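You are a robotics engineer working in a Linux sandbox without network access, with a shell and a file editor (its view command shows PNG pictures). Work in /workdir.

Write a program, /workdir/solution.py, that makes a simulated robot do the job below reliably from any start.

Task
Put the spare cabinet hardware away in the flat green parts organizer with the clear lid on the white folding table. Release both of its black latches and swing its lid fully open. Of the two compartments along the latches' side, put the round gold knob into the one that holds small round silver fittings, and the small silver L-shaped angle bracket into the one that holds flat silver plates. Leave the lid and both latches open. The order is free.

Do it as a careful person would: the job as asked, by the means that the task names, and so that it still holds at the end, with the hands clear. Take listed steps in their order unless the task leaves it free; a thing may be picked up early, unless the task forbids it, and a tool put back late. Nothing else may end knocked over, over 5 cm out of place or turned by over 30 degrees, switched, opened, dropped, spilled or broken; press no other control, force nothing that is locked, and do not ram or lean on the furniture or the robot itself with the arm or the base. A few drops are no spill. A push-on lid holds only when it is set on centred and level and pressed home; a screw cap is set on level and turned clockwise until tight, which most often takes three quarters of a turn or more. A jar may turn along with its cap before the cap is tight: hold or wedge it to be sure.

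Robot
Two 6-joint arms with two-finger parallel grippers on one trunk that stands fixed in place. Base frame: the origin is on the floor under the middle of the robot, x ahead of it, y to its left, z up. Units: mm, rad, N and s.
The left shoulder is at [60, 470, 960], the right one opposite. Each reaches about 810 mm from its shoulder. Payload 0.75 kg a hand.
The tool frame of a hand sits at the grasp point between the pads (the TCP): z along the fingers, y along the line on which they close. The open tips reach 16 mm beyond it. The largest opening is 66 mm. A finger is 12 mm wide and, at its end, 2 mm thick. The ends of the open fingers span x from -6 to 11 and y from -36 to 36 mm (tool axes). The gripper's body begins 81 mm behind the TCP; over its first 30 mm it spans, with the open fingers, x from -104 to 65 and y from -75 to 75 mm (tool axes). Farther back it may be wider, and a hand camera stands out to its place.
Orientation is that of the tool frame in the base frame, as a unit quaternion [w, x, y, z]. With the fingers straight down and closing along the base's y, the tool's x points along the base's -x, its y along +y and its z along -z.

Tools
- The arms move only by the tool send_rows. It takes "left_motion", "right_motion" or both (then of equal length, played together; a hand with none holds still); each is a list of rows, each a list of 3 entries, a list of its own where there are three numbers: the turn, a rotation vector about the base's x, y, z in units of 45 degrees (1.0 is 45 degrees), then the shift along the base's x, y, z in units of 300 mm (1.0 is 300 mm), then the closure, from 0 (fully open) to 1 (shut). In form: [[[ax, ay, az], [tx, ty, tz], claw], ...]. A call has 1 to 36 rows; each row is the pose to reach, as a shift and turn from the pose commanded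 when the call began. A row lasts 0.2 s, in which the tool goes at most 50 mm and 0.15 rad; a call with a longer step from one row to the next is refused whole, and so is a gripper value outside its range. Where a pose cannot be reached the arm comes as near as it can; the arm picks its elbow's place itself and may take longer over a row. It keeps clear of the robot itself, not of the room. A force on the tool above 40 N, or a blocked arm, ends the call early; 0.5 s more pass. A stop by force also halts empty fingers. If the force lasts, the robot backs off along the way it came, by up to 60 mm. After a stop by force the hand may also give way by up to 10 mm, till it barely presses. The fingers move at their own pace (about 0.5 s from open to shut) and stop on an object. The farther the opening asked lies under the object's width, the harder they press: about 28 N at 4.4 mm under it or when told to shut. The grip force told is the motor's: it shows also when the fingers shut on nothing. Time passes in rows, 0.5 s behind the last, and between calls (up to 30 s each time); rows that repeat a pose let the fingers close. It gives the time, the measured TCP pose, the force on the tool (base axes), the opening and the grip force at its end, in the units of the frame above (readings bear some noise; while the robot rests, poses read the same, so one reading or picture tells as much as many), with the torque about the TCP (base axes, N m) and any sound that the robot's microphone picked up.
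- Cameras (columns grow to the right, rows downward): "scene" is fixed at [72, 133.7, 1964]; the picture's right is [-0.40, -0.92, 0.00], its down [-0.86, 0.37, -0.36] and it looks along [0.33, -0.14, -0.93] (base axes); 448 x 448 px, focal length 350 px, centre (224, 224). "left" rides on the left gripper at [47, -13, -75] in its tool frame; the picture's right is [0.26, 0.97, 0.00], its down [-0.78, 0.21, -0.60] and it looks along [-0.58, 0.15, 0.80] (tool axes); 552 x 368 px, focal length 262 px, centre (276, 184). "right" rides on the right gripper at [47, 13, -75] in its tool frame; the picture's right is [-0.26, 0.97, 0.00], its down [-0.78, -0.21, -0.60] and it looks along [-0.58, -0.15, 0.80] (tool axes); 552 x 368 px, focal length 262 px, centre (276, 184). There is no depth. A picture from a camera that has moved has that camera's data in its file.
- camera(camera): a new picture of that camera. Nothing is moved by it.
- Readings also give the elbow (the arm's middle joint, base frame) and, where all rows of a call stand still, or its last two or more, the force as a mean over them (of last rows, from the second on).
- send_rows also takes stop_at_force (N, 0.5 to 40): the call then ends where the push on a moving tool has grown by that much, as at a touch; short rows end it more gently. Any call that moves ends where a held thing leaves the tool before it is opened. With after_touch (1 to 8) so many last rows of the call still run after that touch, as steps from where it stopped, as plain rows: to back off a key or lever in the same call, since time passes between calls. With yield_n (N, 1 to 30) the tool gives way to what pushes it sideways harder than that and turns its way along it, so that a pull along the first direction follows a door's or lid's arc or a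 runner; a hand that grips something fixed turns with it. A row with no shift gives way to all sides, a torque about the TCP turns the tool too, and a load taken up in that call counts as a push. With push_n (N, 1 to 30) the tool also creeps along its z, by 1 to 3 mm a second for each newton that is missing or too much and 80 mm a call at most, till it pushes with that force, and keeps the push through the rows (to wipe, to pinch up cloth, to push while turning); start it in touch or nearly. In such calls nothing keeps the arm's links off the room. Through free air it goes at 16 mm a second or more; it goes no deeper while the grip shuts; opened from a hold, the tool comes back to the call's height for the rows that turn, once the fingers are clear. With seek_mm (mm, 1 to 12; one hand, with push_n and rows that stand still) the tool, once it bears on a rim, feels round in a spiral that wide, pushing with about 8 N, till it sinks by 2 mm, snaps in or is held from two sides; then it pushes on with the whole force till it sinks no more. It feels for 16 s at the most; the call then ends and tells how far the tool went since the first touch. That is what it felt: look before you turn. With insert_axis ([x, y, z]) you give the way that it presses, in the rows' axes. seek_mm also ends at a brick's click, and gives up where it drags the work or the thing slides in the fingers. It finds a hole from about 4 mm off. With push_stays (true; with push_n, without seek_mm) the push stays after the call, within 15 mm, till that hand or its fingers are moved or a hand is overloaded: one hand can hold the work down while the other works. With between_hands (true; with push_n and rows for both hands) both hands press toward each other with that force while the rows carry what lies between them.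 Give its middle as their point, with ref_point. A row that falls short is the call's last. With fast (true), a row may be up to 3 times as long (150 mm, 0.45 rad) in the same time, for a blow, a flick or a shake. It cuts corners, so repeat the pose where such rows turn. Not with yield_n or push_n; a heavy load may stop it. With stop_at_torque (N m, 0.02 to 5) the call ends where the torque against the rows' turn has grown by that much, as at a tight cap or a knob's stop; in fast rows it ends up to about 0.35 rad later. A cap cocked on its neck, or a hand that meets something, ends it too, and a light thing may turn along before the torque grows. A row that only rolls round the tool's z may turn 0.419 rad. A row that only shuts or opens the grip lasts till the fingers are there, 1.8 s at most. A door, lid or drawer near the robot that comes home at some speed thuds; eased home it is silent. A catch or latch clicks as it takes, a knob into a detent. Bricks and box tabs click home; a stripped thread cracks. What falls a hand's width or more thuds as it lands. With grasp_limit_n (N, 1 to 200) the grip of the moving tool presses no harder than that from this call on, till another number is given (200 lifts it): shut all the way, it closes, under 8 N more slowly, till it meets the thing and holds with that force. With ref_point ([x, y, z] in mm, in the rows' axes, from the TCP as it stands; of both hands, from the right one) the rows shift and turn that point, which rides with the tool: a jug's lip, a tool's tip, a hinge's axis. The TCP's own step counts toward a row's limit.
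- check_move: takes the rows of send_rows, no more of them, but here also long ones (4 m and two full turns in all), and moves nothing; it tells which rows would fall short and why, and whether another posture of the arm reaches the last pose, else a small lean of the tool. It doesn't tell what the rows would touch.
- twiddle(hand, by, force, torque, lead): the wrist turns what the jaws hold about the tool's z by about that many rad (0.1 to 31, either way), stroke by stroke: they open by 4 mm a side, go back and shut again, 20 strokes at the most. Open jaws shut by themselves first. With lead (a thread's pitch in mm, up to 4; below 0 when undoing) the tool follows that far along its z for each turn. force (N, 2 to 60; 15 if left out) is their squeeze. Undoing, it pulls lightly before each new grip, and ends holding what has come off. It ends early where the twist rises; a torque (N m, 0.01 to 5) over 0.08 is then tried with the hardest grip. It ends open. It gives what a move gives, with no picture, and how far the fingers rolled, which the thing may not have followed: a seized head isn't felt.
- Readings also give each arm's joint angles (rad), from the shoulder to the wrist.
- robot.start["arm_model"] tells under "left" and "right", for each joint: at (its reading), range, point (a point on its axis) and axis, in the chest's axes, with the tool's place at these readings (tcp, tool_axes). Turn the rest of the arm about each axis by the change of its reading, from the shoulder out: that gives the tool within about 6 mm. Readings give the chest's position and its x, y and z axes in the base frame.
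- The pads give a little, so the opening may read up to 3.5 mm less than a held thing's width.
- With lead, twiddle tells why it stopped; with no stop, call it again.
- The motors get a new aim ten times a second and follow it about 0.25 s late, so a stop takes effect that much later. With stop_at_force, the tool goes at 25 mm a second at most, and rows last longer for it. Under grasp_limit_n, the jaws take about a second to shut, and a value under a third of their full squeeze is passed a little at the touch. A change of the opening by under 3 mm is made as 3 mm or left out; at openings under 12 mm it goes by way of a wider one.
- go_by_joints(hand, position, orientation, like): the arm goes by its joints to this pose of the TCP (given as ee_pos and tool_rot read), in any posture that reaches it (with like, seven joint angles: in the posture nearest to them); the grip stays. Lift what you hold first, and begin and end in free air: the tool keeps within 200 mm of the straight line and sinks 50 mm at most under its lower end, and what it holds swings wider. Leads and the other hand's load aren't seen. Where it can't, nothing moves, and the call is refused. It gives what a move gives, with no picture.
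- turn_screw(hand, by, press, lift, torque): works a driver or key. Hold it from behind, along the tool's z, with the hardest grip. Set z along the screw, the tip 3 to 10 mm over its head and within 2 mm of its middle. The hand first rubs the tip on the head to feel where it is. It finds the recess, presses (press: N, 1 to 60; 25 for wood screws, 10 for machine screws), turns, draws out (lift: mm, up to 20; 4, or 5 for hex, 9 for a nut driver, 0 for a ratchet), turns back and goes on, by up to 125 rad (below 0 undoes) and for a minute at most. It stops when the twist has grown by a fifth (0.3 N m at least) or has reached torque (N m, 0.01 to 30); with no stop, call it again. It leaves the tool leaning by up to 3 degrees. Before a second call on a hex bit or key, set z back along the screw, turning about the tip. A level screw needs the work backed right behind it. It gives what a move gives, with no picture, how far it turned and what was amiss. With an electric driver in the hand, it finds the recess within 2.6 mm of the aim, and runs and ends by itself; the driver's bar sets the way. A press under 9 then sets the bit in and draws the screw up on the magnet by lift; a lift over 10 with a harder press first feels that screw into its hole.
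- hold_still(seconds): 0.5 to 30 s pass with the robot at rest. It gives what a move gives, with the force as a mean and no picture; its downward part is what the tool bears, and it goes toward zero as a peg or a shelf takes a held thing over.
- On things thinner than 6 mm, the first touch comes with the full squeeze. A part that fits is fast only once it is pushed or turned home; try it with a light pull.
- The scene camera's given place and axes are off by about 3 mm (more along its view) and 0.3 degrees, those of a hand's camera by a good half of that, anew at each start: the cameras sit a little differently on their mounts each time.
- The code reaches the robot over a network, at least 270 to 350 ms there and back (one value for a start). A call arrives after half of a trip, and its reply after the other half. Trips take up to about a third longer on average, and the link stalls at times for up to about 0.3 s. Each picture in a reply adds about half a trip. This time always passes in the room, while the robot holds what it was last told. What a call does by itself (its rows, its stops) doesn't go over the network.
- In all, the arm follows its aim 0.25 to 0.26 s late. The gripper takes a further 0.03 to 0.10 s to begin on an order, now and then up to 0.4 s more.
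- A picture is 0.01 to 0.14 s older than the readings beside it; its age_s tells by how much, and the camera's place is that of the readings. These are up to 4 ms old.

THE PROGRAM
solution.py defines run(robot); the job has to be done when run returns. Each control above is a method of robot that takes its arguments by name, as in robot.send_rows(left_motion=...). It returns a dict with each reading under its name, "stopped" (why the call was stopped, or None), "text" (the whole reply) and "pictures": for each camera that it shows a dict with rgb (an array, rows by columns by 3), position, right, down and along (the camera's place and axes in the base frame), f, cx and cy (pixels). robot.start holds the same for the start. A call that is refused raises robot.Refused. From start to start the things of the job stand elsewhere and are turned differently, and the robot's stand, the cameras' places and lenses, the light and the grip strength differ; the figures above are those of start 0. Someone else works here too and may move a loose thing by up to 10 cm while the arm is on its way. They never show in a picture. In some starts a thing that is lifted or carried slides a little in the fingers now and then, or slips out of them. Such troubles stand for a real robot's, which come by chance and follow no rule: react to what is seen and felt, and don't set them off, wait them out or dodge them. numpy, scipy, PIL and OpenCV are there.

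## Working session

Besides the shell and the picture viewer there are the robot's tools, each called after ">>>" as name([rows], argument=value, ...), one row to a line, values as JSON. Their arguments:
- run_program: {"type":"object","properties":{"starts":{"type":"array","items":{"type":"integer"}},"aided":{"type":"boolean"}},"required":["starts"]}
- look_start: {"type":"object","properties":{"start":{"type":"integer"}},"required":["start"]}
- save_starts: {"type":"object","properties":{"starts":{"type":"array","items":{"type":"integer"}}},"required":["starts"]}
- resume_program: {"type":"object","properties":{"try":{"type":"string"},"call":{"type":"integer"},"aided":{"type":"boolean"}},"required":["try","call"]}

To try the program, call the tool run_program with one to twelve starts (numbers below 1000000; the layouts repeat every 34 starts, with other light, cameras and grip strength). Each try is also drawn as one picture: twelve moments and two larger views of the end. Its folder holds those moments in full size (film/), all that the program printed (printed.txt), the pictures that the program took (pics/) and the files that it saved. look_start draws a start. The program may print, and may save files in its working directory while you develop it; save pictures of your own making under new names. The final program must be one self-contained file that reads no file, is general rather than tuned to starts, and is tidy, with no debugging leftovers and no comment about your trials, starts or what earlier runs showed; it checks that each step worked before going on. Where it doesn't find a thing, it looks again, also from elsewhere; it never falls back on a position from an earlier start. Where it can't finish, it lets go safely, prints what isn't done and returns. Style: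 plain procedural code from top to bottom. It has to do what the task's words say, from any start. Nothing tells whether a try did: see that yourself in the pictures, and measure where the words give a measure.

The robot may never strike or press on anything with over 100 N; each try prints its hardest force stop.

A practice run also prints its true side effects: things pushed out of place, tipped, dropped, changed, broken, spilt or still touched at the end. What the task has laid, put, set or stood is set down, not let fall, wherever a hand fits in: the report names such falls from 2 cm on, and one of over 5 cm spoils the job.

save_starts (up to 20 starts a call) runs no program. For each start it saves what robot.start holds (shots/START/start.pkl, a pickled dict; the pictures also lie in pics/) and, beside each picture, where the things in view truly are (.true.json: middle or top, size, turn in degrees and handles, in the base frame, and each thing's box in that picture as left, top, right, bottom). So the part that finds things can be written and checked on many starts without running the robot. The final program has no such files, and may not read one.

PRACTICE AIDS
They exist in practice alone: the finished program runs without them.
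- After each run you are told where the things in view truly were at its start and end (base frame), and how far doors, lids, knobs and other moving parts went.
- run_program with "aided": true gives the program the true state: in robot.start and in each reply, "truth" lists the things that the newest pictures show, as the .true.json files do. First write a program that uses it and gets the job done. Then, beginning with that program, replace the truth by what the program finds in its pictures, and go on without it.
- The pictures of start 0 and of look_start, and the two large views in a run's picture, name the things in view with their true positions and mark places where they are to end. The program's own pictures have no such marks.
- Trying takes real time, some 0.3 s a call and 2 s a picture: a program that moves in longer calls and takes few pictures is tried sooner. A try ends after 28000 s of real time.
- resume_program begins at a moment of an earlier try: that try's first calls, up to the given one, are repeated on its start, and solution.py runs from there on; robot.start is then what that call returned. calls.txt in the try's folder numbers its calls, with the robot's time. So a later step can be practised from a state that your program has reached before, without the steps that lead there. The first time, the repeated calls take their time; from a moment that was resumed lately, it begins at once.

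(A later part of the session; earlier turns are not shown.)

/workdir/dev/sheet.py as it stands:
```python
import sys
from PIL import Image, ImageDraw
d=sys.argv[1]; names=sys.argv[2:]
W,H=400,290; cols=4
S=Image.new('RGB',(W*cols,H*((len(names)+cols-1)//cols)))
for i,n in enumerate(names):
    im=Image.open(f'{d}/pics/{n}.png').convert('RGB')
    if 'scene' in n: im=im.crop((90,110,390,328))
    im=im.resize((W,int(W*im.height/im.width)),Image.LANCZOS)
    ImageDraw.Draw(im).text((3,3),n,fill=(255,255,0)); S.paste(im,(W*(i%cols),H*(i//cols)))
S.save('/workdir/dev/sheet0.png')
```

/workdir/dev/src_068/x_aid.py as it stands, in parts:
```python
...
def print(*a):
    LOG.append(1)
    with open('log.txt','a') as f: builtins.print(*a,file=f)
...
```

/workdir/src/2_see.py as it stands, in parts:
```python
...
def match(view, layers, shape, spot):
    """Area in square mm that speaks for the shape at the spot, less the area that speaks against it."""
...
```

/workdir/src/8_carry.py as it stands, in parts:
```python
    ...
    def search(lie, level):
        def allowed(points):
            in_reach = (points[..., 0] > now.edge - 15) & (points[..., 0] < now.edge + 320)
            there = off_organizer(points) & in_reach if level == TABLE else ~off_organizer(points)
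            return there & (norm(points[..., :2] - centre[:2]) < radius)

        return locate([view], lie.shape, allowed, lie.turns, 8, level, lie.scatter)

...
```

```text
truly, parts that move: organizer left latch turns from 0 (shut) to 60 (open) degrees: 0 at the start, 0 to 60 on the way, 60 at the end; organizer right latch turns from 0 (shut) to 60 (open) degrees: 0 at the start, 0 to 60 on the way, 60 at the end; organizer lid turns from 0 (shut) to 105 (open) degrees: -0 at the start, -0 to 105 on the way, 105 at the end; impact driver direction switch slides from 0 (shut) to 7 (open) mm: 0 at the start, 0 to 0 on the way, 0 at the end; impact driver trigger slides from 0 (shut) to 8 (open) mm: -0 at the start, -0 to -0 on the way, -0 at the end; impact driver chuck turns from 0 (shut) to 360 (open) degrees: 0 at the start, 0 to 0 on the way, 0 at the end; impact driver battery release catch turns from 0 (shut) to 14 (open) degrees: -0 at the start, -0 to -0 on the way, -0 at the end; open hinge carton front flap turns from 0 (shut) to 120 (open) degrees: 62 at the start, 61.3 to 62 on the way, 61.3 at the end
cpu 121 t 573

start 4090: the program ran to its end; ended at 328 s after 215 calls; force stops 0; side effects: none; picture: runs/070_start4090/film.png
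truly, at the start (base frame, mm): organizer left latch middle [269.0, -178.0, 957.0], turned to 0.0 degrees (shut 0.0, open 60.0); organizer right latch middle [283.0, -307.0, 957.0], turned to 0.0 degrees (shut 0.0, open 60.0); organizer lid middle [433.0, -226.0, 970.0], turned to -0.0 degrees (shut 0.0, open 105.0); brass cabinet knob middle [329.0, -11.0, 893.0], turned -70.0 degrees; organizer's front right compartment top [365.0, -291.0, 884.0], turned -82.0 degrees; angle bracket middle [299.0, 52.0, 900.0], turned 164.0 degrees; organizer's front left compartment top [353.0, -177.0, 884.0], turned -82.0 degrees; impact driver middle [380.0, -450.0, 1018.0], turned 10.0 degrees; impact driver trigger middle [413.0, -444.0, 1025.0], slid to -0.0 (shut 0.0, open 8.0); impact driver chuck middle [459.0, -436.0, 1071.0], turned to 0.0 degrees (shut 0.0, open 360.0); impact driver battery middle [385.0, -449.0, 908.0], turned 10.0 degrees; plinth clip pack middle [400.0, 440.0, 896.0], turned 0.0 degrees; green parts cup middle [320.0, 310.0, 935.0], turned -90.0 degrees; impact driver battery release catch middle [444.0, -439.0, 908.0], turned to -0.0 degrees (shut 0.0, open 14.0); lid middle [550.0, -640.0, 1120.0], turned -90.0 degrees; cam fitting middle [305.0, 325.0, 890.0], turned -95.0 degrees
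truly, at the end (base frame, mm): organizer left latch middle [254.0, -175.0, 941.0], turned to 60.0 degrees (shut 0.0, open 60.0); organizer right latch middle [264.0, -305.0, 941.0], turned to 60.0 degrees (shut 0.0, open 60.0); organizer lid middle [657.0, -208.0, 1107.0], turned to 103.2 degrees (shut 0.0, open 105.0); brass cabinet knob middle [368.0, -291.0, 897.0], turned -83.0 degrees; organizer's front right compartment top [375.0, -288.0, 884.0], turned -83.0 degrees; angle bracket middle [362.0, -173.0, 906.0], turned 177.0 degrees; organizer's front left compartment top [365.0, -174.0, 884.0], turned -83.0 degrees; impact driver middle [380.0, -450.0, 1018.0], turned 10.0 degrees; impact driver direction switch middle [391.0, -452.0, 1039.0], slid to 0.0 (shut 0.0, open 7.0); impact driver trigger middle [413.0, -444.0, 1025.0], slid to -0.0 (shut 0.0, open 8.0); impact driver chuck middle [459.0, -436.0, 1071.0], turned to 0.0 degrees (shut 0.0, open 360.0); twist drill bit middle [300.0, -620.0, 884.0], turned -90.0 degrees; lid middle [550.0, -640.0, 1120.0], turned -90.0 degrees; impact driver battery middle [385.0, -449.0, 908.0], turned 10.0 degrees; plinth clip pack middle [400.0, 440.0, 896.0], turned 0.0 degrees; impact driver battery release catch middle [444.0, -439.0, 908.0], turned to -0.0 degrees (shut 0.0, open 14.0)
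truly, parts that move: organizer left latch turns from 0 (shut) to 60 (open) degrees: 0 at the start, 0 to 60 on the way, 60 at the end; organizer right latch turns from 0 (shut) to 60 (open) degrees: 0 at the start, 0 to 60 on the way, 60 at the end; organizer lid turns from 0 (shut) to 105 (open) degrees: -0 at the start, -0 to 103.2 on the way, 103.2 at the end; impact driver trigger slides from 0 (shut) to 8 (open) mm: -0 at the start, -0 to -0 on the way, -0 at the end; impact driver chuck turns from 0 (shut) to 360 (open) degrees: 0 at the start, 0 to 0 on the way, 0 at the end; impact driver battery release catch turns from 0 (shut) to 14 (open) degrees: -0 at the start, -0 to -0 on the way, -0 at the end; impact driver direction switch slides from 0 (shut) to 7 (open) mm: 0 at the start, 0 to 0 on the way, 0 at the end
cpu 59 t 323

start 4092: the program ran to its end; ended at 306 s after 219 calls; force stops 0; side effects: none; picture: runs/070_start4092/film.png
truly, at the start (base frame, mm): organizer left latch middle [213.0, 202.0, 957.0], turned to 0.0 degrees (shut 0.0, open 60.0); organizer right latch middle [238.0, 75.0, 957.0], turned to 0.0 degrees (shut 0.0, open 60.0); organizer lid middle [380.0, 169.0, 970.0], turned to -0.0 degrees (shut 0.0, open 105.0); brass cabinet knob middle [389.0, 374.0, 893.0], turned 12.0 degrees; angle bracket middle [295.0, 356.0, 900.0], turned -53.0 degrees; cup hinge middle [350.0, 550.0, 888.0], turned -30.0 degrees; carpenter pencil middle [317.0, 630.0, 883.0], turned 0.0 degrees; green parts cup middle [320.0, 710.0, 935.0], turned -90.0 degrees; hinge pack middle [490.0, 602.0, 893.0], turned 1.0 degrees; hinge pack middle [510.0, 625.0, 919.0], turned 9.0 degrees; hinge mounting plate middle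 [322.0, 241.0, 889.0], turned -74.0 degrees; hinge leaflet middle [520.0, 505.0, 880.0], its own corners [[434.0, 540.0, 880.0], [461.0, 434.0, 880.0], [606.0, 470.0, 880.0], [579.0, 576.0, 881.0]], 100% lying open; hinge mounting plate middle [260.0, 229.0, 889.0], turned -79.0 degrees; twist drill bit middle [300.0, -220.0, 884.0], turned -90.0 degrees; door damper middle [415.0, 239.0, 891.0], turned -75.0 degrees; water bottle middle [550.0, -240.0, 1001.0], turned -90.0 degrees
truly, at the end (base frame, mm): organizer left latch middle [215.0, 217.0, 941.0], turned to 60.0 degrees (shut 0.0, open 60.0); organizer right latch middle [232.0, 89.0, 941.0], turned to 60.0 degrees (shut 0.0, open 60.0); organizer lid middle [623.0, 208.0, 1105.0], turned to 105.0 degrees (shut 0.0, open 105.0); brass cabinet knob middle [345.0, 114.0, 897.0], turned -19.0 degrees; organizer's front right compartment top [342.0, 112.0, 884.0], turned -80.0 degrees; angle bracket middle [325.0, 227.0, 907.0], turned -137.0 degrees; organizer's front left compartment top [326.0, 225.0, 884.0], turned -80.0 degrees; green parts cup middle [320.0, 710.0, 935.0], turned -90.0 degrees; carpenter pencil middle [317.0, 630.0, 883.0], turned 0.0 degrees; cup hinge middle [350.0, 550.0, 888.0], turned -30.0 degrees; hinge pack middle [510.0, 625.0, 919.0], turned 9.0 degrees; hinge pack middle [490.0, 602.0, 893.0], turned 1.0 degrees; hinge pack middle [520.0, 650.0, 893.0], turned 3.0 degrees; hinge leaflet middle [520.0, 505.0, 880.0], its own corners [[434.0, 540.0, 880.0], [461.0, 434.0, 880.0], [606.0, 470.0, 880.0], [579.0, 576.0, 881.0]], 100% lying open; plinth clip pack middle [400.0, 840.0, 896.0], turned 0.0 degrees; hinge mounting plate middle [286.0, 243.0, 889.0], turned -81.0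 degrees
truly, parts that move: organizer left latch turns from 0 (shut) to 60 (open) degrees: 0 at the start, 0 to 60 on the way, 60 at the end; organizer right latch turns from 0 (shut) to 60 (open) degrees: 0 at the start, 0 to 60 on the way, 60 at the end; organizer lid turns from 0 (shut) to 105 (open) degrees: -0 at the start, -0 to 105 on the way, 105 at the end; impact driver chuck turns from 0 (shut) to 360 (open) degrees: 0 at the start, 0 to 0 on the way, 0 at the end; impact driver direction switch slides from 0 (shut) to 7 (open) mm: -0 at the start, -0 to -0 on the way, -0 at the end; impact driver trigger slides from 0 (shut) to 8 (open) mm: -0 at the start, -0 to -0 on the way, -0 at the end
cpu 29 t 304
```

```bash
cd /workdir; cat > dev/f.sh <<'E'
#!/bin/bash
sed -E 's/ (left|right) t [0-9.]+//; s/left latch/L/; s/right latch/R/; s/ +/ /g' | cut -c1-${1:-130} | awk '/^ TRUE/{printf " |%s", substr($0,6); next}{printf "\n%s",$0}'; echo
E
chmod +x dev/f.sh; sed '/Traceback/,$d' runs/070_start4088/log.txt | grep -Ev "spot|angles" | dev/f.sh | tail -60; sed -n '/Traceback/,+16p' runs/070_start4088/log.txt | head -18; tail -45 runs/070_start4088/calls.txt | tr '\n' ';'
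```

```text
 leg [-10. 13.3 -14. ]
drag tip [-100.6 -63.9 976. ] F [5.8, -7.8, 15.9] w 0.0 
dragged tip [-114.9 -36.7 976. ] F [-11.3, 2.4, 19.6] w 0.0 
 above 0.86 [ 0.4 -0.6 0.9 -1. ] | L 0 R 0 lid -0 moved [ -4.9 -31.9] -26.5
 slide left [-2.4 -4.5 0. ] -1.69
 leg [-2.4 -4.5 -3.7]
drag tip [ 74.8 -57.5 978.8] F [14.5, 16.7, 15.9] w 0.0 
dragged tip [ 70.9 -63.3 979.3] F [-9.9, -19.3, 8.4] w 0.0 
 above 0.87 [ 0.1 0.1 0.3 -1. ] | L 0 R 0 lid -0 moved [ -9.6 -34.6] -27.7
 slide left [ 0.6 -0.2 0. ] -0.65
 spread 1 right 7.04 16.52
 sight right [0.8] [-0.1 0.6 0.4 0.3 -0.2 -0.1 -0. -0.1 -0.6 0.2 0.7 -0.5]
set 6.9 tip [129. 63.2 981.8] F [-2.9, -4.6, -9.9] w 13.0 
pressed 4.3 tip [126.8 62.6 978.6] F [12.0, 14.1, 19.1] w 12.5 
lean 6.6 tip [127.7 63.3 979.1] F [-9.5, -11.6, 6.6] w 13.7 
open 6.5 tip [130.8 63.8 978.8] F [11.8, 15.4, 29.4] w 25.0 
open 5.7 tip [134.9 64. 980.2] F [16.2, 18.5, 25.3] w 37.7 
open 4.8 tip [141.8 64.5 979.9] F [17.6, 19.5, 24.1] w 48.7  | L 0 R 30 lid -0 moved [-11.2 -32.9] -27.3
eased tip [145.7 63.7 980.9] F [-6.0, -6.0, 3.8] w 48.5 
eased tip [150.3 62. 981.2] F [-14.4, -14.8, -5.7] w 47.8 
eased tip [150.8 62.4 987.7] F [-16.7, -16.2, -7.0] w 47.8 
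shut 9.7 tip [169. 60.9 981.4] F [16.6, 18.6, 3.8] w 0.0  | L 0 R 30 lid -0 moved [ -6.9 -34.9] -28.5
 sight right [0.71, 0.76, 0.65] [ 0.1 0. -0. 0.4 -0.4 -0. -0. 0. -0.1 0. -0.1 -0.2]
 sight right [0.68, 0.75, 0.62] [-0. -0. -0. -0. -0.2 0.1 -0. -0. -0.1 0.1 0.2 0.1]
 latch 1 30.00
 spread 1 right 5.67 12.19
 sight right [0.75] [ 0. -0. -0. 0. 0. -0. 0. 0. 0. -0.1 -0.2 -0.1]
in tip [163.8 65.4 965.5] F [-0.3, -2.0, -9.2] w 0.0 
pried tip [172.4 64. 963.4] F [17.1, 17.1, 4.2] w 23.5  | L 0 R 60 lid -0 moved [-14.7 -32.3] -28.1 | L 0 R 60 lid -0 moved [-13.7 -32.1] -28.1
 sight right [0.61, 0.71, 0.78] [-0.1 0.2 0.2 0.4 0.2 0. -0. -0.1 -0.2 0.3 0.7 0.2]
 latch 1 60.00
 spread -1 right 9.77 8.60
 sight right [0.81] [ 0.1 -0.3 -0.1 -0.1 0.1 -0. -0. 0.1 0.3 0. -0.4 0.1]
set 6.7 tip [127.7 -64.6 981.1] F [-1.7, -2.9, -8.3] w 13.4 
pressed 3.4 tip [123.9 -63.9 977.2] F [12.5, 16.4, 19.2] w 13.0 
lean 6.2 tip [124.7 -64.4 977.5] F [-9.7, -11.1, 5.6] w 13.9 
open 6.0 tip [126.3 -63.8 978.2] F [11.4, 15.6, 26.7] w 24.2 
open 5.8 tip [131.6 -64.4 978.6] F [13.8, 17.8, 23.5] w 38.4 
open 4.3 tip [136.7 -64.2 978.3] F [16.9, 22.5, 25.0] w 45.8  | L 22 R 60 lid -0 moved [-16.8 -30.6] -28.5
eased tip [138.9 -63.7 978.5] F [-8.6, -10.5, -2.6] w 44.6 
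eased tip [141.5 -63.4 983.4] F [-10.8, -13.2, -4.9] w 45.1 
shut 7.1 tip [159.8 -61.1 979.6] F [16.6, 21.2, 7.7] w 24.7  | L 24 R 60 lid -0 moved [ 2.9 -32.6] -30.1
 sight right [0.1, 0.2, 0.19, 0.06, 0.07] [ 0.2 0.5 -0.1 0.5 -1.5 -0.7 0.4 0.5 -0.4 -1.9 -2.9 -0.7]
UNHOOK tip [165.1 -65.1 980.6] F [14.7, 20.7, 9.6] w 0.0 
down tip [165.9 -66. 981. ] F [10.7, 14.7, 20.1] w 0.0 
out tip [188.1 -65.6 980.6] F [15.2, 18.1, 23.7] w 0.0  | L 23 R 60 lid -0 moved [ 8.1 -43.8] -30.1
 sight right [0.1, 0.15, 0.17, 0.02, 0.05] [ 0.1 0.3 -0.1 0.2 -1.1 -0.4 0.3 0.4 -0.2 -1.3 -2. -0.1]
 above 0.08 [-2.6 -0.5 -0.5 -0.2]
 above 0.21 [-4.4 0.7 -2.1 -0.2]
 above 0.24 [-2.1 0.1 -1.9 -0.1]
 above -0.06 [0. 0.1 0. 0. ]
 above 0.24 [ 1.8 -1.6 2.2 -0. ]
 organizer -11035.94 [-0.06, 0.24]
 above 0.08 [-2.6 -0.4 -0.5 -0.2]
 above 0.24 [-4.7 1.4 -1.9 -0.2]
 above 0.25 [-2.2 0.9 -0.5 -0.1]
 above 0.25 [ 1.7 -1.4 2. -0. ]
 above 0.01 [-0. -0.2 0. -0. ]
 organizer -11325.82 [0.25, 0.01]
Setback: the organizer isn't found.
Traceback (most recent call last):
  File "solution.py", line 2275, in run
    step()
    ~~~~^^
  File "solution.py", line 2221, in do_job
    open_latch(side)
    ~~~~~~~~~~^^^^^^
  File "solution.py", line 1218, in open_latch
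    see_latch(plan, side, 45)
    ~~~~~~~~~^^^^^^^^^^^^^^^^
  File "solution.py", line 1111, in see_latch
    track(12)
    ~~~~~^^^^
  File "solution.py", line 1036, in track
    raise Trouble("the organizer isn't found")
<run_path>.Trouble: the organizer isn't found

Traceback (most recent call last):
133 269.8 s send_rows;134 273.1 s send_rows;135 273.4 s camera;136 274.8 s send_rows;137 275.9 s go_by_joints;138 277.3 s send_rows;139 277.7 s camera;140 283.4 s send_rows;141 283.7 s camera;142 285.6 s camera;143 289.1 s send_rows;144 290.2 s go_by_joints;145 291.7 s send_rows;146 292.7 s go_by_joints;147 293.1 s camera;148 295.1 s camera;149 298.4 s send_rows;150 299.5 s go_by_joints;151 300.9 s send_rows;152 302.0 s go_by_joints;153 302.3 s camera;154 304.3 s camera;155 307.5 s send_rows;156 308.6 s go_by_joints;157 310.0 s send_rows;158 311.1 s go_by_joints;159 311.4 s camera;160 313.3 s camera;161 316.8 s send_rows;162 317.9 s go_by_joints;163 319.3 s send_rows;164 320.4 s go_by_joints;165 320.7 s camera;166 322.4 s camera;167 325.4 s send_rows;168 326.5 s go_by_joints;169 327.9 s send_rows;170 329.0 s go_by_joints;171 329.3 s camera;172 331.3 s camera;173 334.4 s send_rows;174 335.4 s go_by_joints;175 336.9 s send_rows;176 337.9 s go_by_joints;177 338.3 s camera;
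```

View /workdir/runs/070_start4088/film.png

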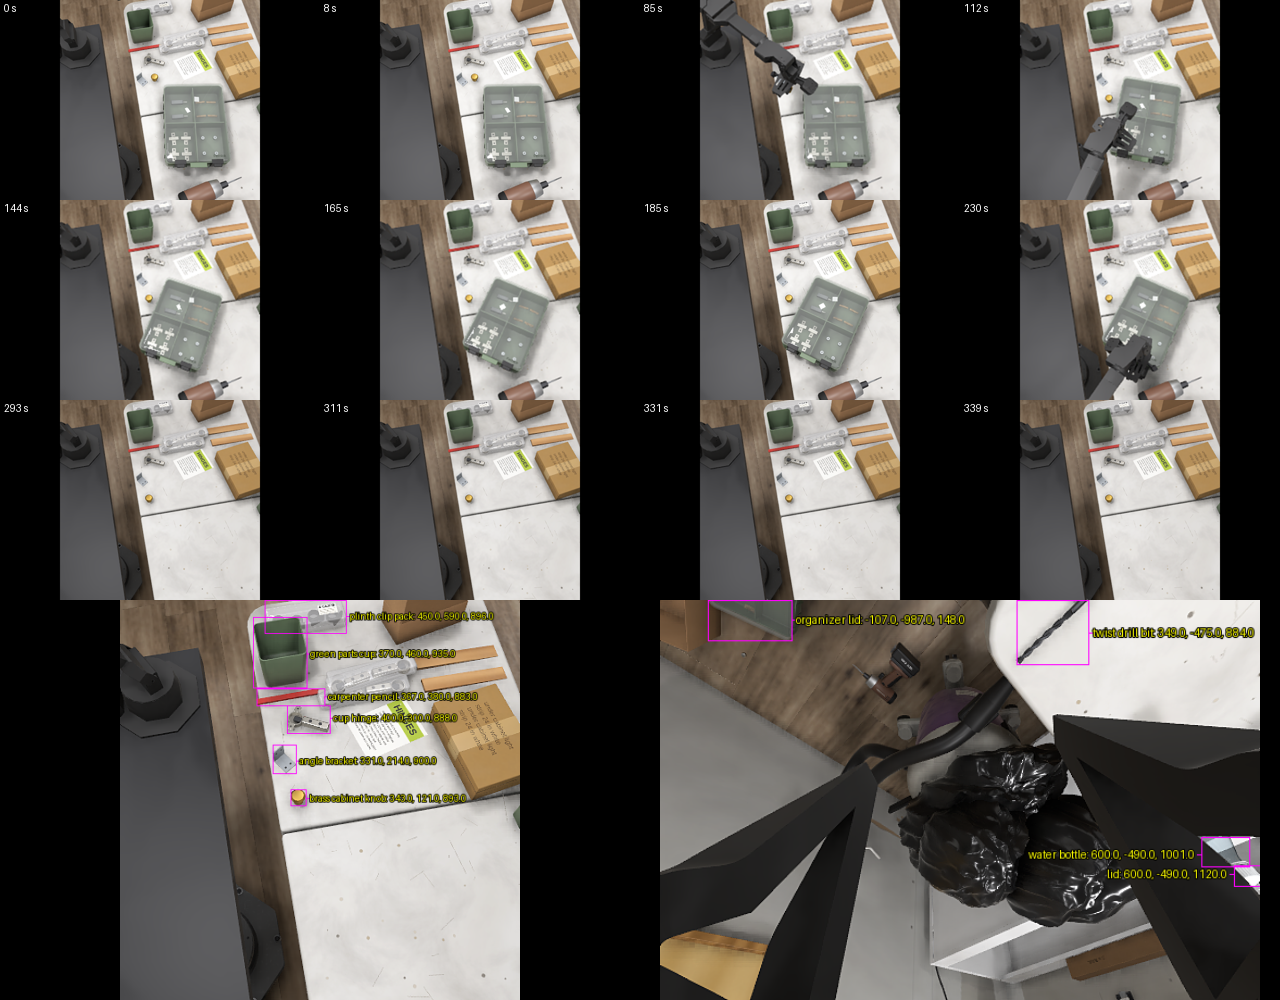

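```bash
cd /workdir; cat src/6_latch.py; ls runs/070_start4088/pics | grep png | tail -32 | tr '\n' ' '; sed -n 108,140p runs/070_start4088/calls.txt | tr '\n' ';'
```

```text
# ---------------------------------------------------------------- the latches

LATCH_OPEN = 48


def calibrate(hand):
    """Learn a hand's error from a wide view of the organizer, once."""
    for distance in (300, 240, 360):
        if now.calibrated[hand]:
            return
        goal = plan_view(hand, at(110, 0, LID_TOP), distance)
        if goal is not None:
            travel(hand, goal, 0)
            sight(hand, 1)
    if not now.calibrated[hand]:
        raise Trouble(f"the {hand} hand's camera doesn't find the organizer")


def behind_lip(side, way, R):
    """Tool position with the fingertips on the lid, just behind a latch's hook."""
    return on_tip(at(LATCH_LIP, side * LATCH_V, LID_TOP) - 15 * way / (way @ now.axes[:, 0])[..., None], R)


def plan_spread(hand, side, misses=0):
    """A tool attitude whose fingers open along the latch's way, the outer one a little off the lid."""
    heading, tilt, sense = grid(np.arange(-12, 13, 4), np.arange(-40, 41, 5), [0, 1])
    way = apply(turn(Z, np.radians(heading)), now.axes[:, 0])
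    R = np.stack([np.cross(way, -Z), way, 0 * way - Z], -1) @ turn(Z, np.pi * sense)
    R = turn(np.cross(way, Z), np.radians(7)) @ turn(way, np.radians(tilt)) @ R
    p, gaze = behind_lip(side, way, R), apply(R, mount(hand)[1][:, 2])
    q = solve(hand, np.stack([p + 60 * Z, p - 15 * Z, p + 62 * way - 20 * Z, p + 40 * way + 60 * Z], 1), R[:, None])
    cost = 0.012 * tilt ** 2 + 0.06 * heading ** 2 + strain(q).max(1) + np.abs(q[:, 0, 5] - joints(hand)[5])
    cost += 60 * np.maximum(gaze[:, 2] + 0.75, 0) + 4 * (1 + side * gaze @ now.axes[:, 1]) + variety(misses, len(cost))
    cost[~continuous(q)] = np.inf
    boxes = neighbour_boxes() + ([] if lid_is_shut() else lid_boxes(now.lid))
    k = first_that(cost, lambda i: room_gap(hand, q[i], 50, boxes).min(1) > 14)
    return None if k is None else SimpleNamespace(cost=cost[k], hand=hand, R=R[k], way=way[k])


def over_latch(plan, side, out):
    """Sight the organizer from above a latch and `out` mm outside it. Returns the view, or None."""
    goal = solve(plan.hand, behind_lip(side, plan.way, plan.R) + 60 * Z + out * plan.way, plan.R, 1)
    if np.isnan(goal).any():
        return None
    travel(plan.hand, goal, 0)
    angles = (0, 35, 60) if out else (now.latch[side],)
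    return sight(plan.hand, 8, [{**now.latch, side: angle} for angle in angles])


def see_latch(plan, side, expected):
    """Measure how far a latch is open."""
    for out in (40, 25, 10):
        view = over_latch(plan, side, out)
        angle = None if view is None else latch_angle(view, side, expected)
        if angle is not None:
            now.latch[side] = angle
            dump_latch(view, side, plan.hand)
            note('latch', side, angle)
            return
        track(12)
    raise Trouble("a latch can't be seen")


def lean_of(plan):
    return np.degrees(pose(plan.hand)[1][2, 1] * np.sign(plan.way @ plan.R[:, 1]))


def spread(plan, side, lean, force):
    """Bear on the lid with one finger and push the latch off with the other by opening the hand.

    Returns False if the force's limit has ended it.
    """
    hand, axis = plan.hand, np.cross(plan.way, Z)
    reach(hand, behind_lip(side, plan.way, plan.R) + 5 * Z, plan.R, claw=1 - 13 / 66, exact=True)
    tell(hand, 'set %.1f' % lean_of(plan))
    done = nudge(hand, rows=7, **pressing(force))
    tell(hand, 'pressed %.1f' % lean_of(plan))
    for _ in range(3):
        if done and abs(lean - lean_of(plan)) > 0.6:
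            spin = np.radians(np.clip(2 * (lean - lean_of(plan)), -4, 5)) * axis
            done = nudge(hand, spin=spin, rows=3, **pressing(force))
            tell(hand, 'lean %.1f' % lean_of(plan))
    for opening, shift in ((26, 5), (37, 7), (48, 8)):
        if done:
            spin = np.radians(np.clip(lean - 0.06 * (opening - 26) - lean_of(plan), -2, 2)) * axis
            done = nudge(hand, shift * plan.way, spin, 3, 1 - opening / 66, **pressing(force))
            tell(hand, 'open %.1f' % lean_of(plan))
    spy(hand)
    for _ in range(4):
        if done and width(hand) < 44:
            done = nudge(hand, np.cross(0.12 * axis, 15 * (plan.way + Z)), 0.12 * axis, 3, **pressing(force))
            tell(hand, 'lever %.1f' % lean_of(plan))
    level = pose(hand)[0][2]
    for _ in range(5):
        if pose(hand)[0][2] < level + 3:
            nudge(hand, 9 * Z)
            tell(hand, 'eased')
    # The outer fingertip may be caught under the hook: shutting the hand toward it sets it free.
    nudge(hand, (width(hand) / 2 - 2) * plan.way + 6 * Z, rows=6, claw=1)
    tell(hand, 'shut %.1f' % lean_of(plan))
    rise(hand, 60)
    spy(hand)
    return done


def unhook(plan, side):
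    """Set down a case that hangs by a latch's hook on a fingertip, and push the latch on until it comes off."""
    reach(plan.hand, on_tip(at(168, side * LATCH_V, LID_TOP + 4), plan.R), plan.R, claw=1)
    tell(plan.hand, 'UNHOOK')
    if nudge(plan.hand, rows=5, **pressing(13)):
        tell(plan.hand, 'down')
        nudge(plan.hand, 28 * plan.way, rows=12, **pressing(13))
    tell(plan.hand, 'out')
    spy(plan.hand)
    rise(plan.hand, 60)


def pry(plan, side):
    """Open the hand between the case and a partly open latch, as deep as the gap lets the fingertips in."""
    hand, angle = plan.hand, now.latch[side]
    if angle < 40:
        entry, middle, level, opening = 164 if lid_is_shut() else min(132 + 0.9 * angle, 164), 174, 966, 24
    else:
        entry, middle, level, opening = (174, 177, 953, 28) if lid_is_shut() else (168, 172, 944, 36)
    points = on_tip(at([entry, entry, middle], side * LATCH_V, [990, level, level]), plan.R)
    reach(hand, points[0], plan.R, claw=1, exact=True)
    path = solve(hand, points, plan.R, 1)
    if follow(hand, path[1:2]):
        settle(hand, path[1], 2.5)
        tell(hand, 'in')
    if not now.reading["stopped"]:
        follow(hand, path[2:], 1 - opening / 66)
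        tell(hand, 'pried')
        spy(hand)
        grip(hand, max(width(hand) - 10, 0))
    rise(hand, 50)
    spy(hand)


def take_turn(hand):
    park(OTHER[hand])
    calibrate(hand)


def open_latch(side):
    """Push a latch off the lid and on to its stop, until it is seen to be open."""
    leans, force, pushes, misses = [6.5, 7.5, 5.5, 8, 6.5, 5, 7], 13, 0, 0
    for _ in range(12):
        plan = best_of(plan_spread(hand, side, misses) for hand in HANDS)
        if plan is None:
            make_room()
            continue
        note('spread', side, plan.hand, plan.cost, tilt_of(plan.R))
        take_turn(plan.hand)
        if over_latch(plan, side, 0) is None:
            track(12)
            misses += 1
            continue
        if now.latch[side] > 10 or not lid_is_shut():
            pry(plan, side)
            see_latch(plan, side, 60)
            pushes += 1
        elif leans:
            force = np.clip(force + (3 if spread(plan, side, leans.pop(0), force) else -3), 8, 19).item()
            if over_latch(plan, side, 25) is None:
                unhook(plan, side)
            see_latch(plan, side, 45)
        if pushes and now.latch[side] >= 60 - 8 * pushes:
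            return
    raise Trouble("a latch doesn't open")


def check_latches(closely):
    """Push open again any latch that has been brushed; `closely`, each one, as a few degrees can't be seen."""
    view = track(4)
    for side, angle in [(side, latch_angle(view, side, now.latch[side])) for side in now.latch]:
        note('check latch', side, angle)
        if angle is not None and angle < LATCH_OPEN:
            now.latch[side] = angle
        plan = best_of(plan_spread(hand, side) for hand in HANDS)
        if plan is not None and (closely or now.latch[side] < LATCH_OPEN):
            with suppress(Trouble):
                take_turn(plan.hand)
                see_latch(plan, side, 55)
        if now.latch[side] < LATCH_OPEN or closely and plan is not None:
            open_latch(side)
090_scene.png 091_scene.png 093_right.png 103_right.png 111_right.png 113_right.png 116_right.png 117_right.png 119_right.png 126_right.png 131_right.png 133_right.png 134_right.png 137_right.png 146_right.png 153_right.png 155_right.png 160_right.png 164_right.png 166_scene.png 167_scene.png 172_scene.png 173_scene.png 178_scene.png 179_scene.png 184_scene.png 185_scene.png 190_scene.png 191_scene.png 196_scene.png 197_scene.png 202_scene.png 108 233.9 s go_by_joints;109 234.2 s camera;110 235.9 s send_rows;111 236.2 s camera;112 237.7 s camera;113 243.5 s send_rows;114 243.9 s camera;115 245.8 s send_rows;116 246.9 s send_rows;117 248.0 s send_rows;118 250.2 s send_rows;119 251.7 s send_rows;120 253.1 s send_rows;121 254.6 s send_rows;122 256.0 s send_rows;123 256.3 s camera;124 257.6 s send_rows;125 258.6 s send_rows;126 260.7 s send_rows;127 261.9 s send_rows;128 263.0 s go_by_joints;129 263.3 s camera;130 265.0 s send_rows;131 265.3 s camera;132 268.0 s send_rows;133 269.8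 s send_rows;134 273.1 s send_rows;135 273.4 s camera;136 274.8 s send_rows;137 275.9 s go_by_joints;138 277.3 s send_rows;139 277.7 s camera;140 283.4 s send_rows;
```

```bash
cd /workdir; python dev/sheet.py runs/070_start4088 137_right 146_right 153_right 155_right 160_right 164_right 116_right 117_right
```

```text
(no output)
```

View /workdir/dev/sheet0.png

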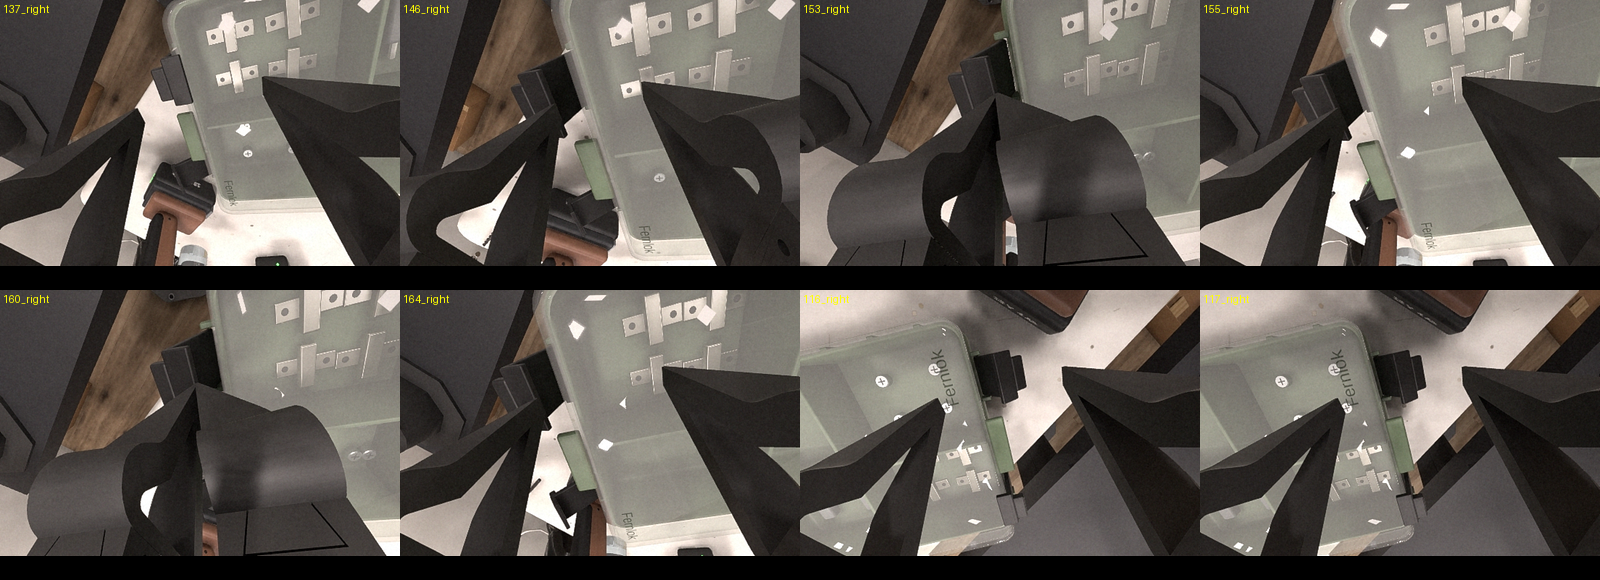

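```bash
cd /workdir; grep -l UNHOOK runs/*/log.txt; cat > dev/p32.py <<'E'
import glob,re,numpy as np
rows=[]
for f in sorted(glob.glob('runs/0[4-7]*/log.txt')):
    L=open(f).read().split('\n')
    for i,l in enumerate(L):
        if l.startswith('set '):
            seq=[]; tr=[]; after=None
            for m in L[i:i+24]:
                g=re.match(r'(\w+) ?(-?[\d.]+)? (left|right) t \S+ tip \[([^\]]*)\] F \[([^\]]*)\] w (\S+)',m)
                if g: seq.append((g[1],g[2],np.array(g[4].split(),float),np.array(g[5].split(','),float),float(g[6])))
                t=re.search(r'TRUE.*',m)
                if t: tr.append(t[0])
                if 'sight' in m: after=m; break
            side=1 if seq[0][2][1]>0 else -1
            ang=[re.search(r'%s latch (-?\d+)'%('right' if side>0 else 'left'),t) for t in tr]
            ang=[int(a[1]) for a in ang if a]
            op=[s for s in seq if s[0]=='open']; sh=[s for s in seq if s[0]=='shut']
            q=max(eval(re.search(r'\[[^\]]*\]',after)[0])) if after else None
            if len(op)==3: rows.append((f[5:-8],i,ang,[s[4] for s in op],[float(s[1]) for s in op],[round(s[2][2],1) for s in op],sh[0][4] if sh else None,q,sum(s[0]=='lever' for s in seq)))
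print(len(rows))
for r in rows:
    if (r[7] is not None and r[7]<0.54) or (r[6] or 0)>1 or (r[2] and 3<r[2][0]<25): print(*r)
a=np.array([r[2][0] for r in rows if r[2]]); print(np.histogram(a,[-5,3,15,20,25,30,35,40,61]))
w=np.array([r[3][2] for r in rows]); print(np.percentile(w,[1,5,10,25,50,75]))
E
python dev/p32.py | sed 's/np.float64//g; s/[(),]//g'
```

```text
runs/063_start2063/log.txt
runs/070_start4088/log.txt
186
041_start17 71 [24] [22.0 37.4 48.6] [5.7 5.3 5.3] [978.4 978.9 979.3] 0.0 0.83 0
041_start25 15 [22] [23.0 37.3 48.6] [5.9 6.1 4.9] [979.7 980.7 980.6] 0.0 0.82 0
042_start17 46 [23] [22.4 38.9 47.3] [5.4 5.4 3.9] [975.1 975.7 975.1] 0.0 0.86 0
042_start17 67 [19] [22.2 38.1 48.6] [5.5 5.0 5.0] [975.6 975.2 976.7] 0.0 0.34 0
043_start28 81 [30] [22.9 37.1 47.3] [5.8 6.0 5.2] [980.6 981.1 982.5] 4.7 0.98 0
043_start28 103 [29] [25.7 37.1 47.8] [7.1 6.0 5.5] [979.3 980.1 980.4] 7.0 0.88 0
043_start32 27 [22] [25.2 38.1 48.6] [6.0 5.6 5.2] [971.3 971.3 972.4] 0.0 0.66 0
043_start33 35 [19] [23.2 37.2 48.7] [5.8 5.4 5.0] [976.8 977.1 977.9] 0.0 0.69 0
043_start82 74 [28] [22.2 37.4 49.2] [5.7 5.6 5.3] [978.8 978.8 979.4] 0.0 0.49 0
048_start39 60 [20] [23.2 37.0 49.0] [6.2 5.5 4.8] [977.1 978.5 978.8] 0.0 0.61 0
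048_start52 34 [23] [23.9 36.9 48.9] [5.5 5.6 5.0] [972.9 973.8 974.0] 0.0 0.72 0
048_start66 41 [24] [22.2 37.5 48.2] [5.6 5.6 5.1] [984.9 985.7 986.3] 0.0 0.61 0
052_start1036 60 [24] [23.8 37.0 48.2] [5.7 5.5 5.0] [980.8 981.6 982.1] 0.0 0.81 0
052_start1046 79 [26] [26.6 36.9 44.2] [6.6 5.7 3.6] [976.3 976.1 975.1] 0.0 0.14 0
056_start2056 44 [24 29] [23.6 37.7 49.0] [6.4 5.3 4.2] [982.3 982.7 982.0] 0.0 0.82 0
056_start2062 30 [16 16] [23.3 34.1 49.0] [5.4 5.2 5.0] [981.9 982.7 981.9] 0.0 0.77 0
056_start2063 37 [22 27] [23.3 38.4 45.6] [6.1 5.5 3.9] [979.7 979.4 979.3] 0.0 0.11 0
065_start2101 80 [16 19] [23.2 33.7 48.4] [5.9 5.5 4.9] [977.0 977.5 977.4] 0.0 0.81 0
065_start2105 48 [19 24] [23.8 37.0 48.4] [6.7 5.3 4.3] [981.0 980.0 981.1] 0.0 0.84 0
065_start2107 17 [17 22] [23.8 33.2 49.1] [6.0 5.0 4.8] [978.3 978.0 979.5] 0.0 0.72 0
068_start3071 53 [24 25] [23.0 37.4 48.6] [5.6 5.6 5.0] [982.2 981.7 982.4] 0.0 0.65 0
068_start3088 81 [22 22] [22.9 38.1 49.6] [6.0 5.0 5.5] [978.1 979.6 979.7] 0.0 0.71 0
068_start3091 71 [23 24] [24.3 37.6 49.0] [5.3 5.3 4.8] [980.4 981.3 981.1] 0.0 0.82 0
069_start1057 83 [24 23] [20.0 36.4 48.6] [6.6 6.4 4.8] [977.5 978.2 977.8] 0.0 0.79 0
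069_start4091 53 [16 17] [23.0 32.8 48.4] [5.8 5.4 5.1] [982.6 982.6 982.9] 0.0 0.65 0
069_start4096 63 [16 18] [23.9 33.2 48.5] [6.2 5.2 4.4] [980.7 981.1 981.9] 0.0 0.78 0
069_start4106 125 [24 24] [23.0 38.0 48.4] [5.3 5.4 5.2] [978.6 978.9 979.5] 0.0 0.81 0
070_start4081 28 [23 23] [21.2 37.4 49.3] [5.6 5.8 5.4] [980.0 981.2 981.5] 0.0 0.77 0
070_start4085 104 [22 25] [22.8 37.2 49.2] [5.1 4.9 3.1] [977.0 978.3 978.3] 0.0 0.75 0
070_start4087 54 [24 24] [25.4 37.5 48.9] [6.2 5.5 5.1] [975.4 976.1 976.2] 0.0 0.81 0
070_start4088 78 [22 24] [24.2 38.4 45.8] [6.0 5.8 4.3] [978.2 978.6 978.3] 24.7 0.2 0
array[  4   0   8  19 124  28   0   3] array[-5  3 15 20 25 30 35 40 61]
[45.77  47.4   47.8   48.325 48.6   49.   ]
```

```bash
cd /workdir; cat mk; cat dev/e32.py; cat dev/e30.py; ls -d runs/06[0-4]*; for r in 056_start2063:37 052_start1046:79 042_start17:67; do echo == $r; sed -n "$((${r#*:}-3)),+24p" runs/${r%:*}/log.txt | dev/f.sh 110; done; echo; cat runs/063_start2063/log.txt | head -20 | dev/f.sh 110
```

```text
#!/bin/bash
cd /workdir; cat src/[0-9]*.py src/x_aid.py dev/$1.py > solution.py; python -c "import ast;ast.parse(open('/workdir/solution.py').read())"

def dev_start(robot):
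    if 'truth' in robot.start: now.true0=true_org(robot.start)
    pickle.dump(robot.start,open('start.pkl','wb'))
    class Wrap:
        def __getattr__(s,k): return getattr(robot,k)
        def camera(s,**k): now.last_pic=robot.camera(**k); return now.last_pic
    now.robot=Wrap(); now.last_pic=robot.start
def dev_end():
    spy('scene'); say('cpu %.0f t %.0f'%(time.process_time(),now.reading['t']))
_run=run
def run(robot):
    try: _run(robot)
    except Exception:
        import traceback; say(traceback.format_exc())

def run(robot):
    class W:
        start=pickle.load(open('/workdir/runs/054_start2061/start.pkl','rb'))
        def __getattr__(s,k): return getattr(robot,k)
        def camera(s,**k): now.last_pic=robot.camera(**k); return now.last_pic
    try:
        set_up(W()); now.true0=true_org(W.start); now.last_pic=W.start
        v=view_of('scene',W.start['pictures']['scene']); find_organizer(v); survey(v,now.beside); now.home=now.origin,now.axes
        now.reading=robot.hold_still(seconds=0.5)
        for h in HANDS: now.adrift[h]=True; now.claw[h]=1-width(h)/66; anchor(h)
        r=robot.camera(camera='scene'); now.origin,now.axes=true_org(r); now.lid=105; now.latch={-1:60,1:60}
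        b=now.things[1]; now.things=[b]; b.spot=np.array([*(now.cup[:2]+[160,50]),TABLE,0]); b.parked=True
        do_job()
        dev_end()
    except Exception:
        import traceback; say(traceback.format_exc())

def dev_start(robot):
    if 'truth' in robot.start: now.true0=true_org(robot.start)
    pickle.dump(robot.start,open('start.pkl','wb'))
    class Wrap:
        def __getattr__(s,k): return getattr(robot,k)
        def camera(s,**k): now.last_pic=robot.camera(**k); return now.last_pic
    now.robot=Wrap(); now.last_pic=robot.start
def dev_end():
    spy('scene'); say('cpu %.0f t %.0f'%(time.process_time(),now.reading['t']))
_run=run
def run(robot):
    try: _run(robot)
    except Exception:
        import traceback; say(traceback.format_exc())

def do_job():
    get_bearings()
    make_room()
    for side in (1,-1): open_latch(side)
def set_back(): pass
def clear_away(*a): pass
runs/060_start2063
runs/061_start2063
runs/062_start2063
runs/063_start2063
runs/064_start2061
== 056_start2063:37

 angles 1 [0.89, 0.82, 0.76, 0.68, 0.65, 0.65, 0.61, 0.53, 0.43, 0.47]
 latch 1 60.00
 spread -1 right 4.96 7.00
 sight right [0.67] [ 0.1 -0.1 -0.1 -0.2 0. -0.1 0. 0.1 0.2 -0.1 -0.6 0.1]
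set 6.9 tip [129.3 -65.1 978.4] F [4.0, 6.5, 12.7] w 13.1 
pressed 6.5 tip [129. -64.9 978.8] F [4.0, 4.3, 19.6] w 12.8 
open 6.1 tip [128.9 -65.7 979.7] F [9.9, 10.2, 22.5] w 23.3 
open 5.5 tip [135.8 -66.9 979.4] F [9.9, 14.8, 23.5] w 38.4 
open 3.9 tip [138.8 -66.4 979.3] F [10.0, 17.2, 22.3] w 45.6  | L 22 R 59 lid -0 moved [-9.7 -4.4] 0.6
eased tip [140.5 -64.7 979.3] F [-1.1, -8.6, -2.0] w 44.9 
eased tip [142.3 -64. 984.2] F [-1.3, -9.7, -6.3] w 45.8 
shut 7.1 tip [166.7 -66.9 981.3] F [11.1, 17.4, 3.0] w 0.0  | L 27 R 59 lid -0 moved [ 2.2 -5.7] 0.6
 sight right [0.11, 0.05, 0.06, 0.07, 0.04] [ 0.3 0. 0. 0.5 -0. -0.1 -0.3 0.1 -0. 1.4 -0.6 0.1]
 above 0.24 [ 0.7 1.3 -0.8 0. ]
 above 0.20 [ 0.7 -0.1 -1.3 0. ]
 above 0.22 [-0.4 1.7 0.8 -0. ]
 above 0.30 [-0.3 1. -2.1 -0. ]
 above 0.91 [-0.5 -0.5 0.1 0. ]
 organizer 45202.59 [0.3, 0.91]
 lid angle 0.00 0 0.00 0
 sight right [0.16, 0.05, 0.0, 0.16, 0.16] [ 0.6 0.1 -0. 1.1 -0.4 -0.1 0.3 0.4 -0.1 -1.4 -2. -1.8]
 above 0.90 [-1.2 -2.3 -0.9 0.1]
 sight right [0.15, 0.09, 0.09, 0.15, 0.15] [ 0.4 0.1 0.1 0.6 0.1 -0.2 0.1 0.3 -0.1 -0.4 -1.5 -1.3]
== 052_start1046:79
 | L 0 R 0 lid -0 moved [-71. 7.6] -55.1
 slide left [-1.4 -0.1 0. ] -1.20
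 spread 1 right 9.89 21.14
 sight right [0.83] [ 0.3 0.2 0.1 -0.8 -0.1 -0.3 -0.1 0.1 -0.1 0.5 -0.5 -0.5]
set 7.1 tip [130.3 66.5 979.9] F [-12.5, -19.7, -7.1] w 12.5 
pressed 5.8 tip [127.1 67.8 974.3] F [4.8, 11.4, 21.8] w 11.4 
lean 6.7 tip [127.5 67.8 974.6] F [-9.6, -14.2, 11.3] w 12.1 
open 6.6 tip [129.6 70.7 976.3] F [4.6, 13.1, 27.0] w 26.6 
open 5.7 tip [134.5 71.3 976.1] F [10.2, 17.3, 21.8] w 36.9 
open 3.6 tip [138.3 70.4 975.1] F [10.1, 17.4, 20.7] w 44.2  | L 0 R 26 lid -0 moved [-73.4 12.1] -55.1
shut 6.8 tip [165.5 71.5 975. ] F [11.4, 16.4, 11.3] w 0.0 
 sight right [0.06, 0.13, 0.14] [ 0.2 0.1 0. 0.3 -0.2 -0.2 -0. 0.1 -0.1 0.2 -0.5 -0.6]
 above 0.34 [-3. -0.1 -3. 0. ]
 above 0.35 [ 0.6 0.1 -4. 0.1]
 above 0.75 [ 2.5 -1.3 -1.7 -0.6]
 sight right [0.63, 0.65, 0.64] [ 0.2 0.2 0.1 0.2 -0.2 -0.2 -0.1 0.1 -0.2 0.4 -0.4 -0.6]
 angles 1 [0.5, 0.5, 0.48, 0.51, 0.51, 0.55, 0.53, 0.41, 0.39, 0.37]
 latch 1 45.00
 above 0.64 [-0.2 0.2 0.3 -0.5]
 above 0.65 [-0.1 0.1 0.2 -0.6]
 above 0.65 [-0.1 0.1 0.1 -0.6]
 spot knob [477.7 526.7 880. 0.3] 436.29 
 spot bracket [522.1 592.9 880. 0.8] 383.94 
 best pose 137.53 [-73. 7.5 0. ] -56.00
== 042_start17:67

 angles 1 [0.92, 0.89, 0.8, 0.74, 0.64, 0.62, 0.6, 0.6, 0.51, 0.51]
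 latch 1 60.00
 spread -1 left 20.47 30.73
 sight left [0.83] [-0. 1. 0.5 0.5 -0.4 -0.2 -0. 0. -0.9 0.2 -0.2 0. ]
set 7.1 tip [128.5 -62.4 978.8] F [-16.4, 20.3, -6.8] w 12.8 
pressed 6.0 tip [126. -64.5 974.8] F [6.7, -12.3, 20.4] w 11.9 
open 5.5 tip [126.6 -65.6 975.6] F [6.2, -9.5, 14.8] w 22.2 
open 5.0 tip [129.2 -65.1 975.2] F [15.6, -22.0, 22.2] w 38.1 
open 5.0 tip [137.5 -66.6 976.7] F [13.6, -22.4, 22.7] w 48.6  | L 19 R 60 lid -0 moved [48.5 7. ] -6.9
shut 6.0 tip [158.6 -67.7 974.6] F [12.9, -20.5, 19.5] w 0.0 
 sight left [0.34, 0.31, 0.26] [-1.2 0.4 -0.2 -1.2 -1.8 0.5 0.1 -1. -0.2 -0.7 5.3 2.5]
 above 0.77 [-0.4 3.2 1.7 -0.5]
 sight left [0.71, 0.77, 0.79] [-0.4 -0.1 -0.1 -0.4 -0.5 0.1 -0.1 -0.2 0. 0.6 0.9 0.3]
 angles -1 [0.39, 0.39, 0.38, 0.36, 0.38, 0.45, 0.51, 0.66, 0.93, 0.87]
 latch -1 20.00
 spread -1 left 9.79 21.14
 sight left [0.82] [-0. 0.7 0.5 1.1 0.2 0. -0. -0. -0.5 0.2 0.1 -0.3]
flat tip [191.7 -67.7 949.8] F [-11.6, 16.9, 9.7] w 0.0  | L 56 R 60 lid -0 moved [73.6 -9.8] -2.6
 sight left [0.75, 0.78, 0.87] [ 0.2 -0.3 -0. 1.1 0.7 0.1 -0.1 0.3 0.3 0.7 -1.4 -0.5]
 angles -1 [0.98, 0.99, 0.96, 0.84, 0.73, 0.65, 0.64, 0.67, 0.6, 0.56]
 latch -1 60.00
 above 0.91 [-1. -1.7 -0.4 -0.2]
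 spot knob [556.8 414.7 880. 0.2] 358.28 


start tip [ 178. -61.4 1023.2] F [-5.8, -10.4, -9.4] w 65.5  | L 24 R 59 lid -0 moved [34.9 -6.1] 1.7
UNHOOK tip [168.3 -65. 981.6] F [4.0, 12.4, 25.3] w 0.0 
down tip [168. -65.3 981.5] F [1.7, 7.6, 18.3] w 0.0 
out tip [190.1 -64. 978.3] F [4.8, 6.3, 16.7] w 0.0  | L 36 R 60 lid -0 moved [ -2.9 -12. ] 1.7 | L 42 lid -0 moved [ -2.9 -12. ] 1.7
```

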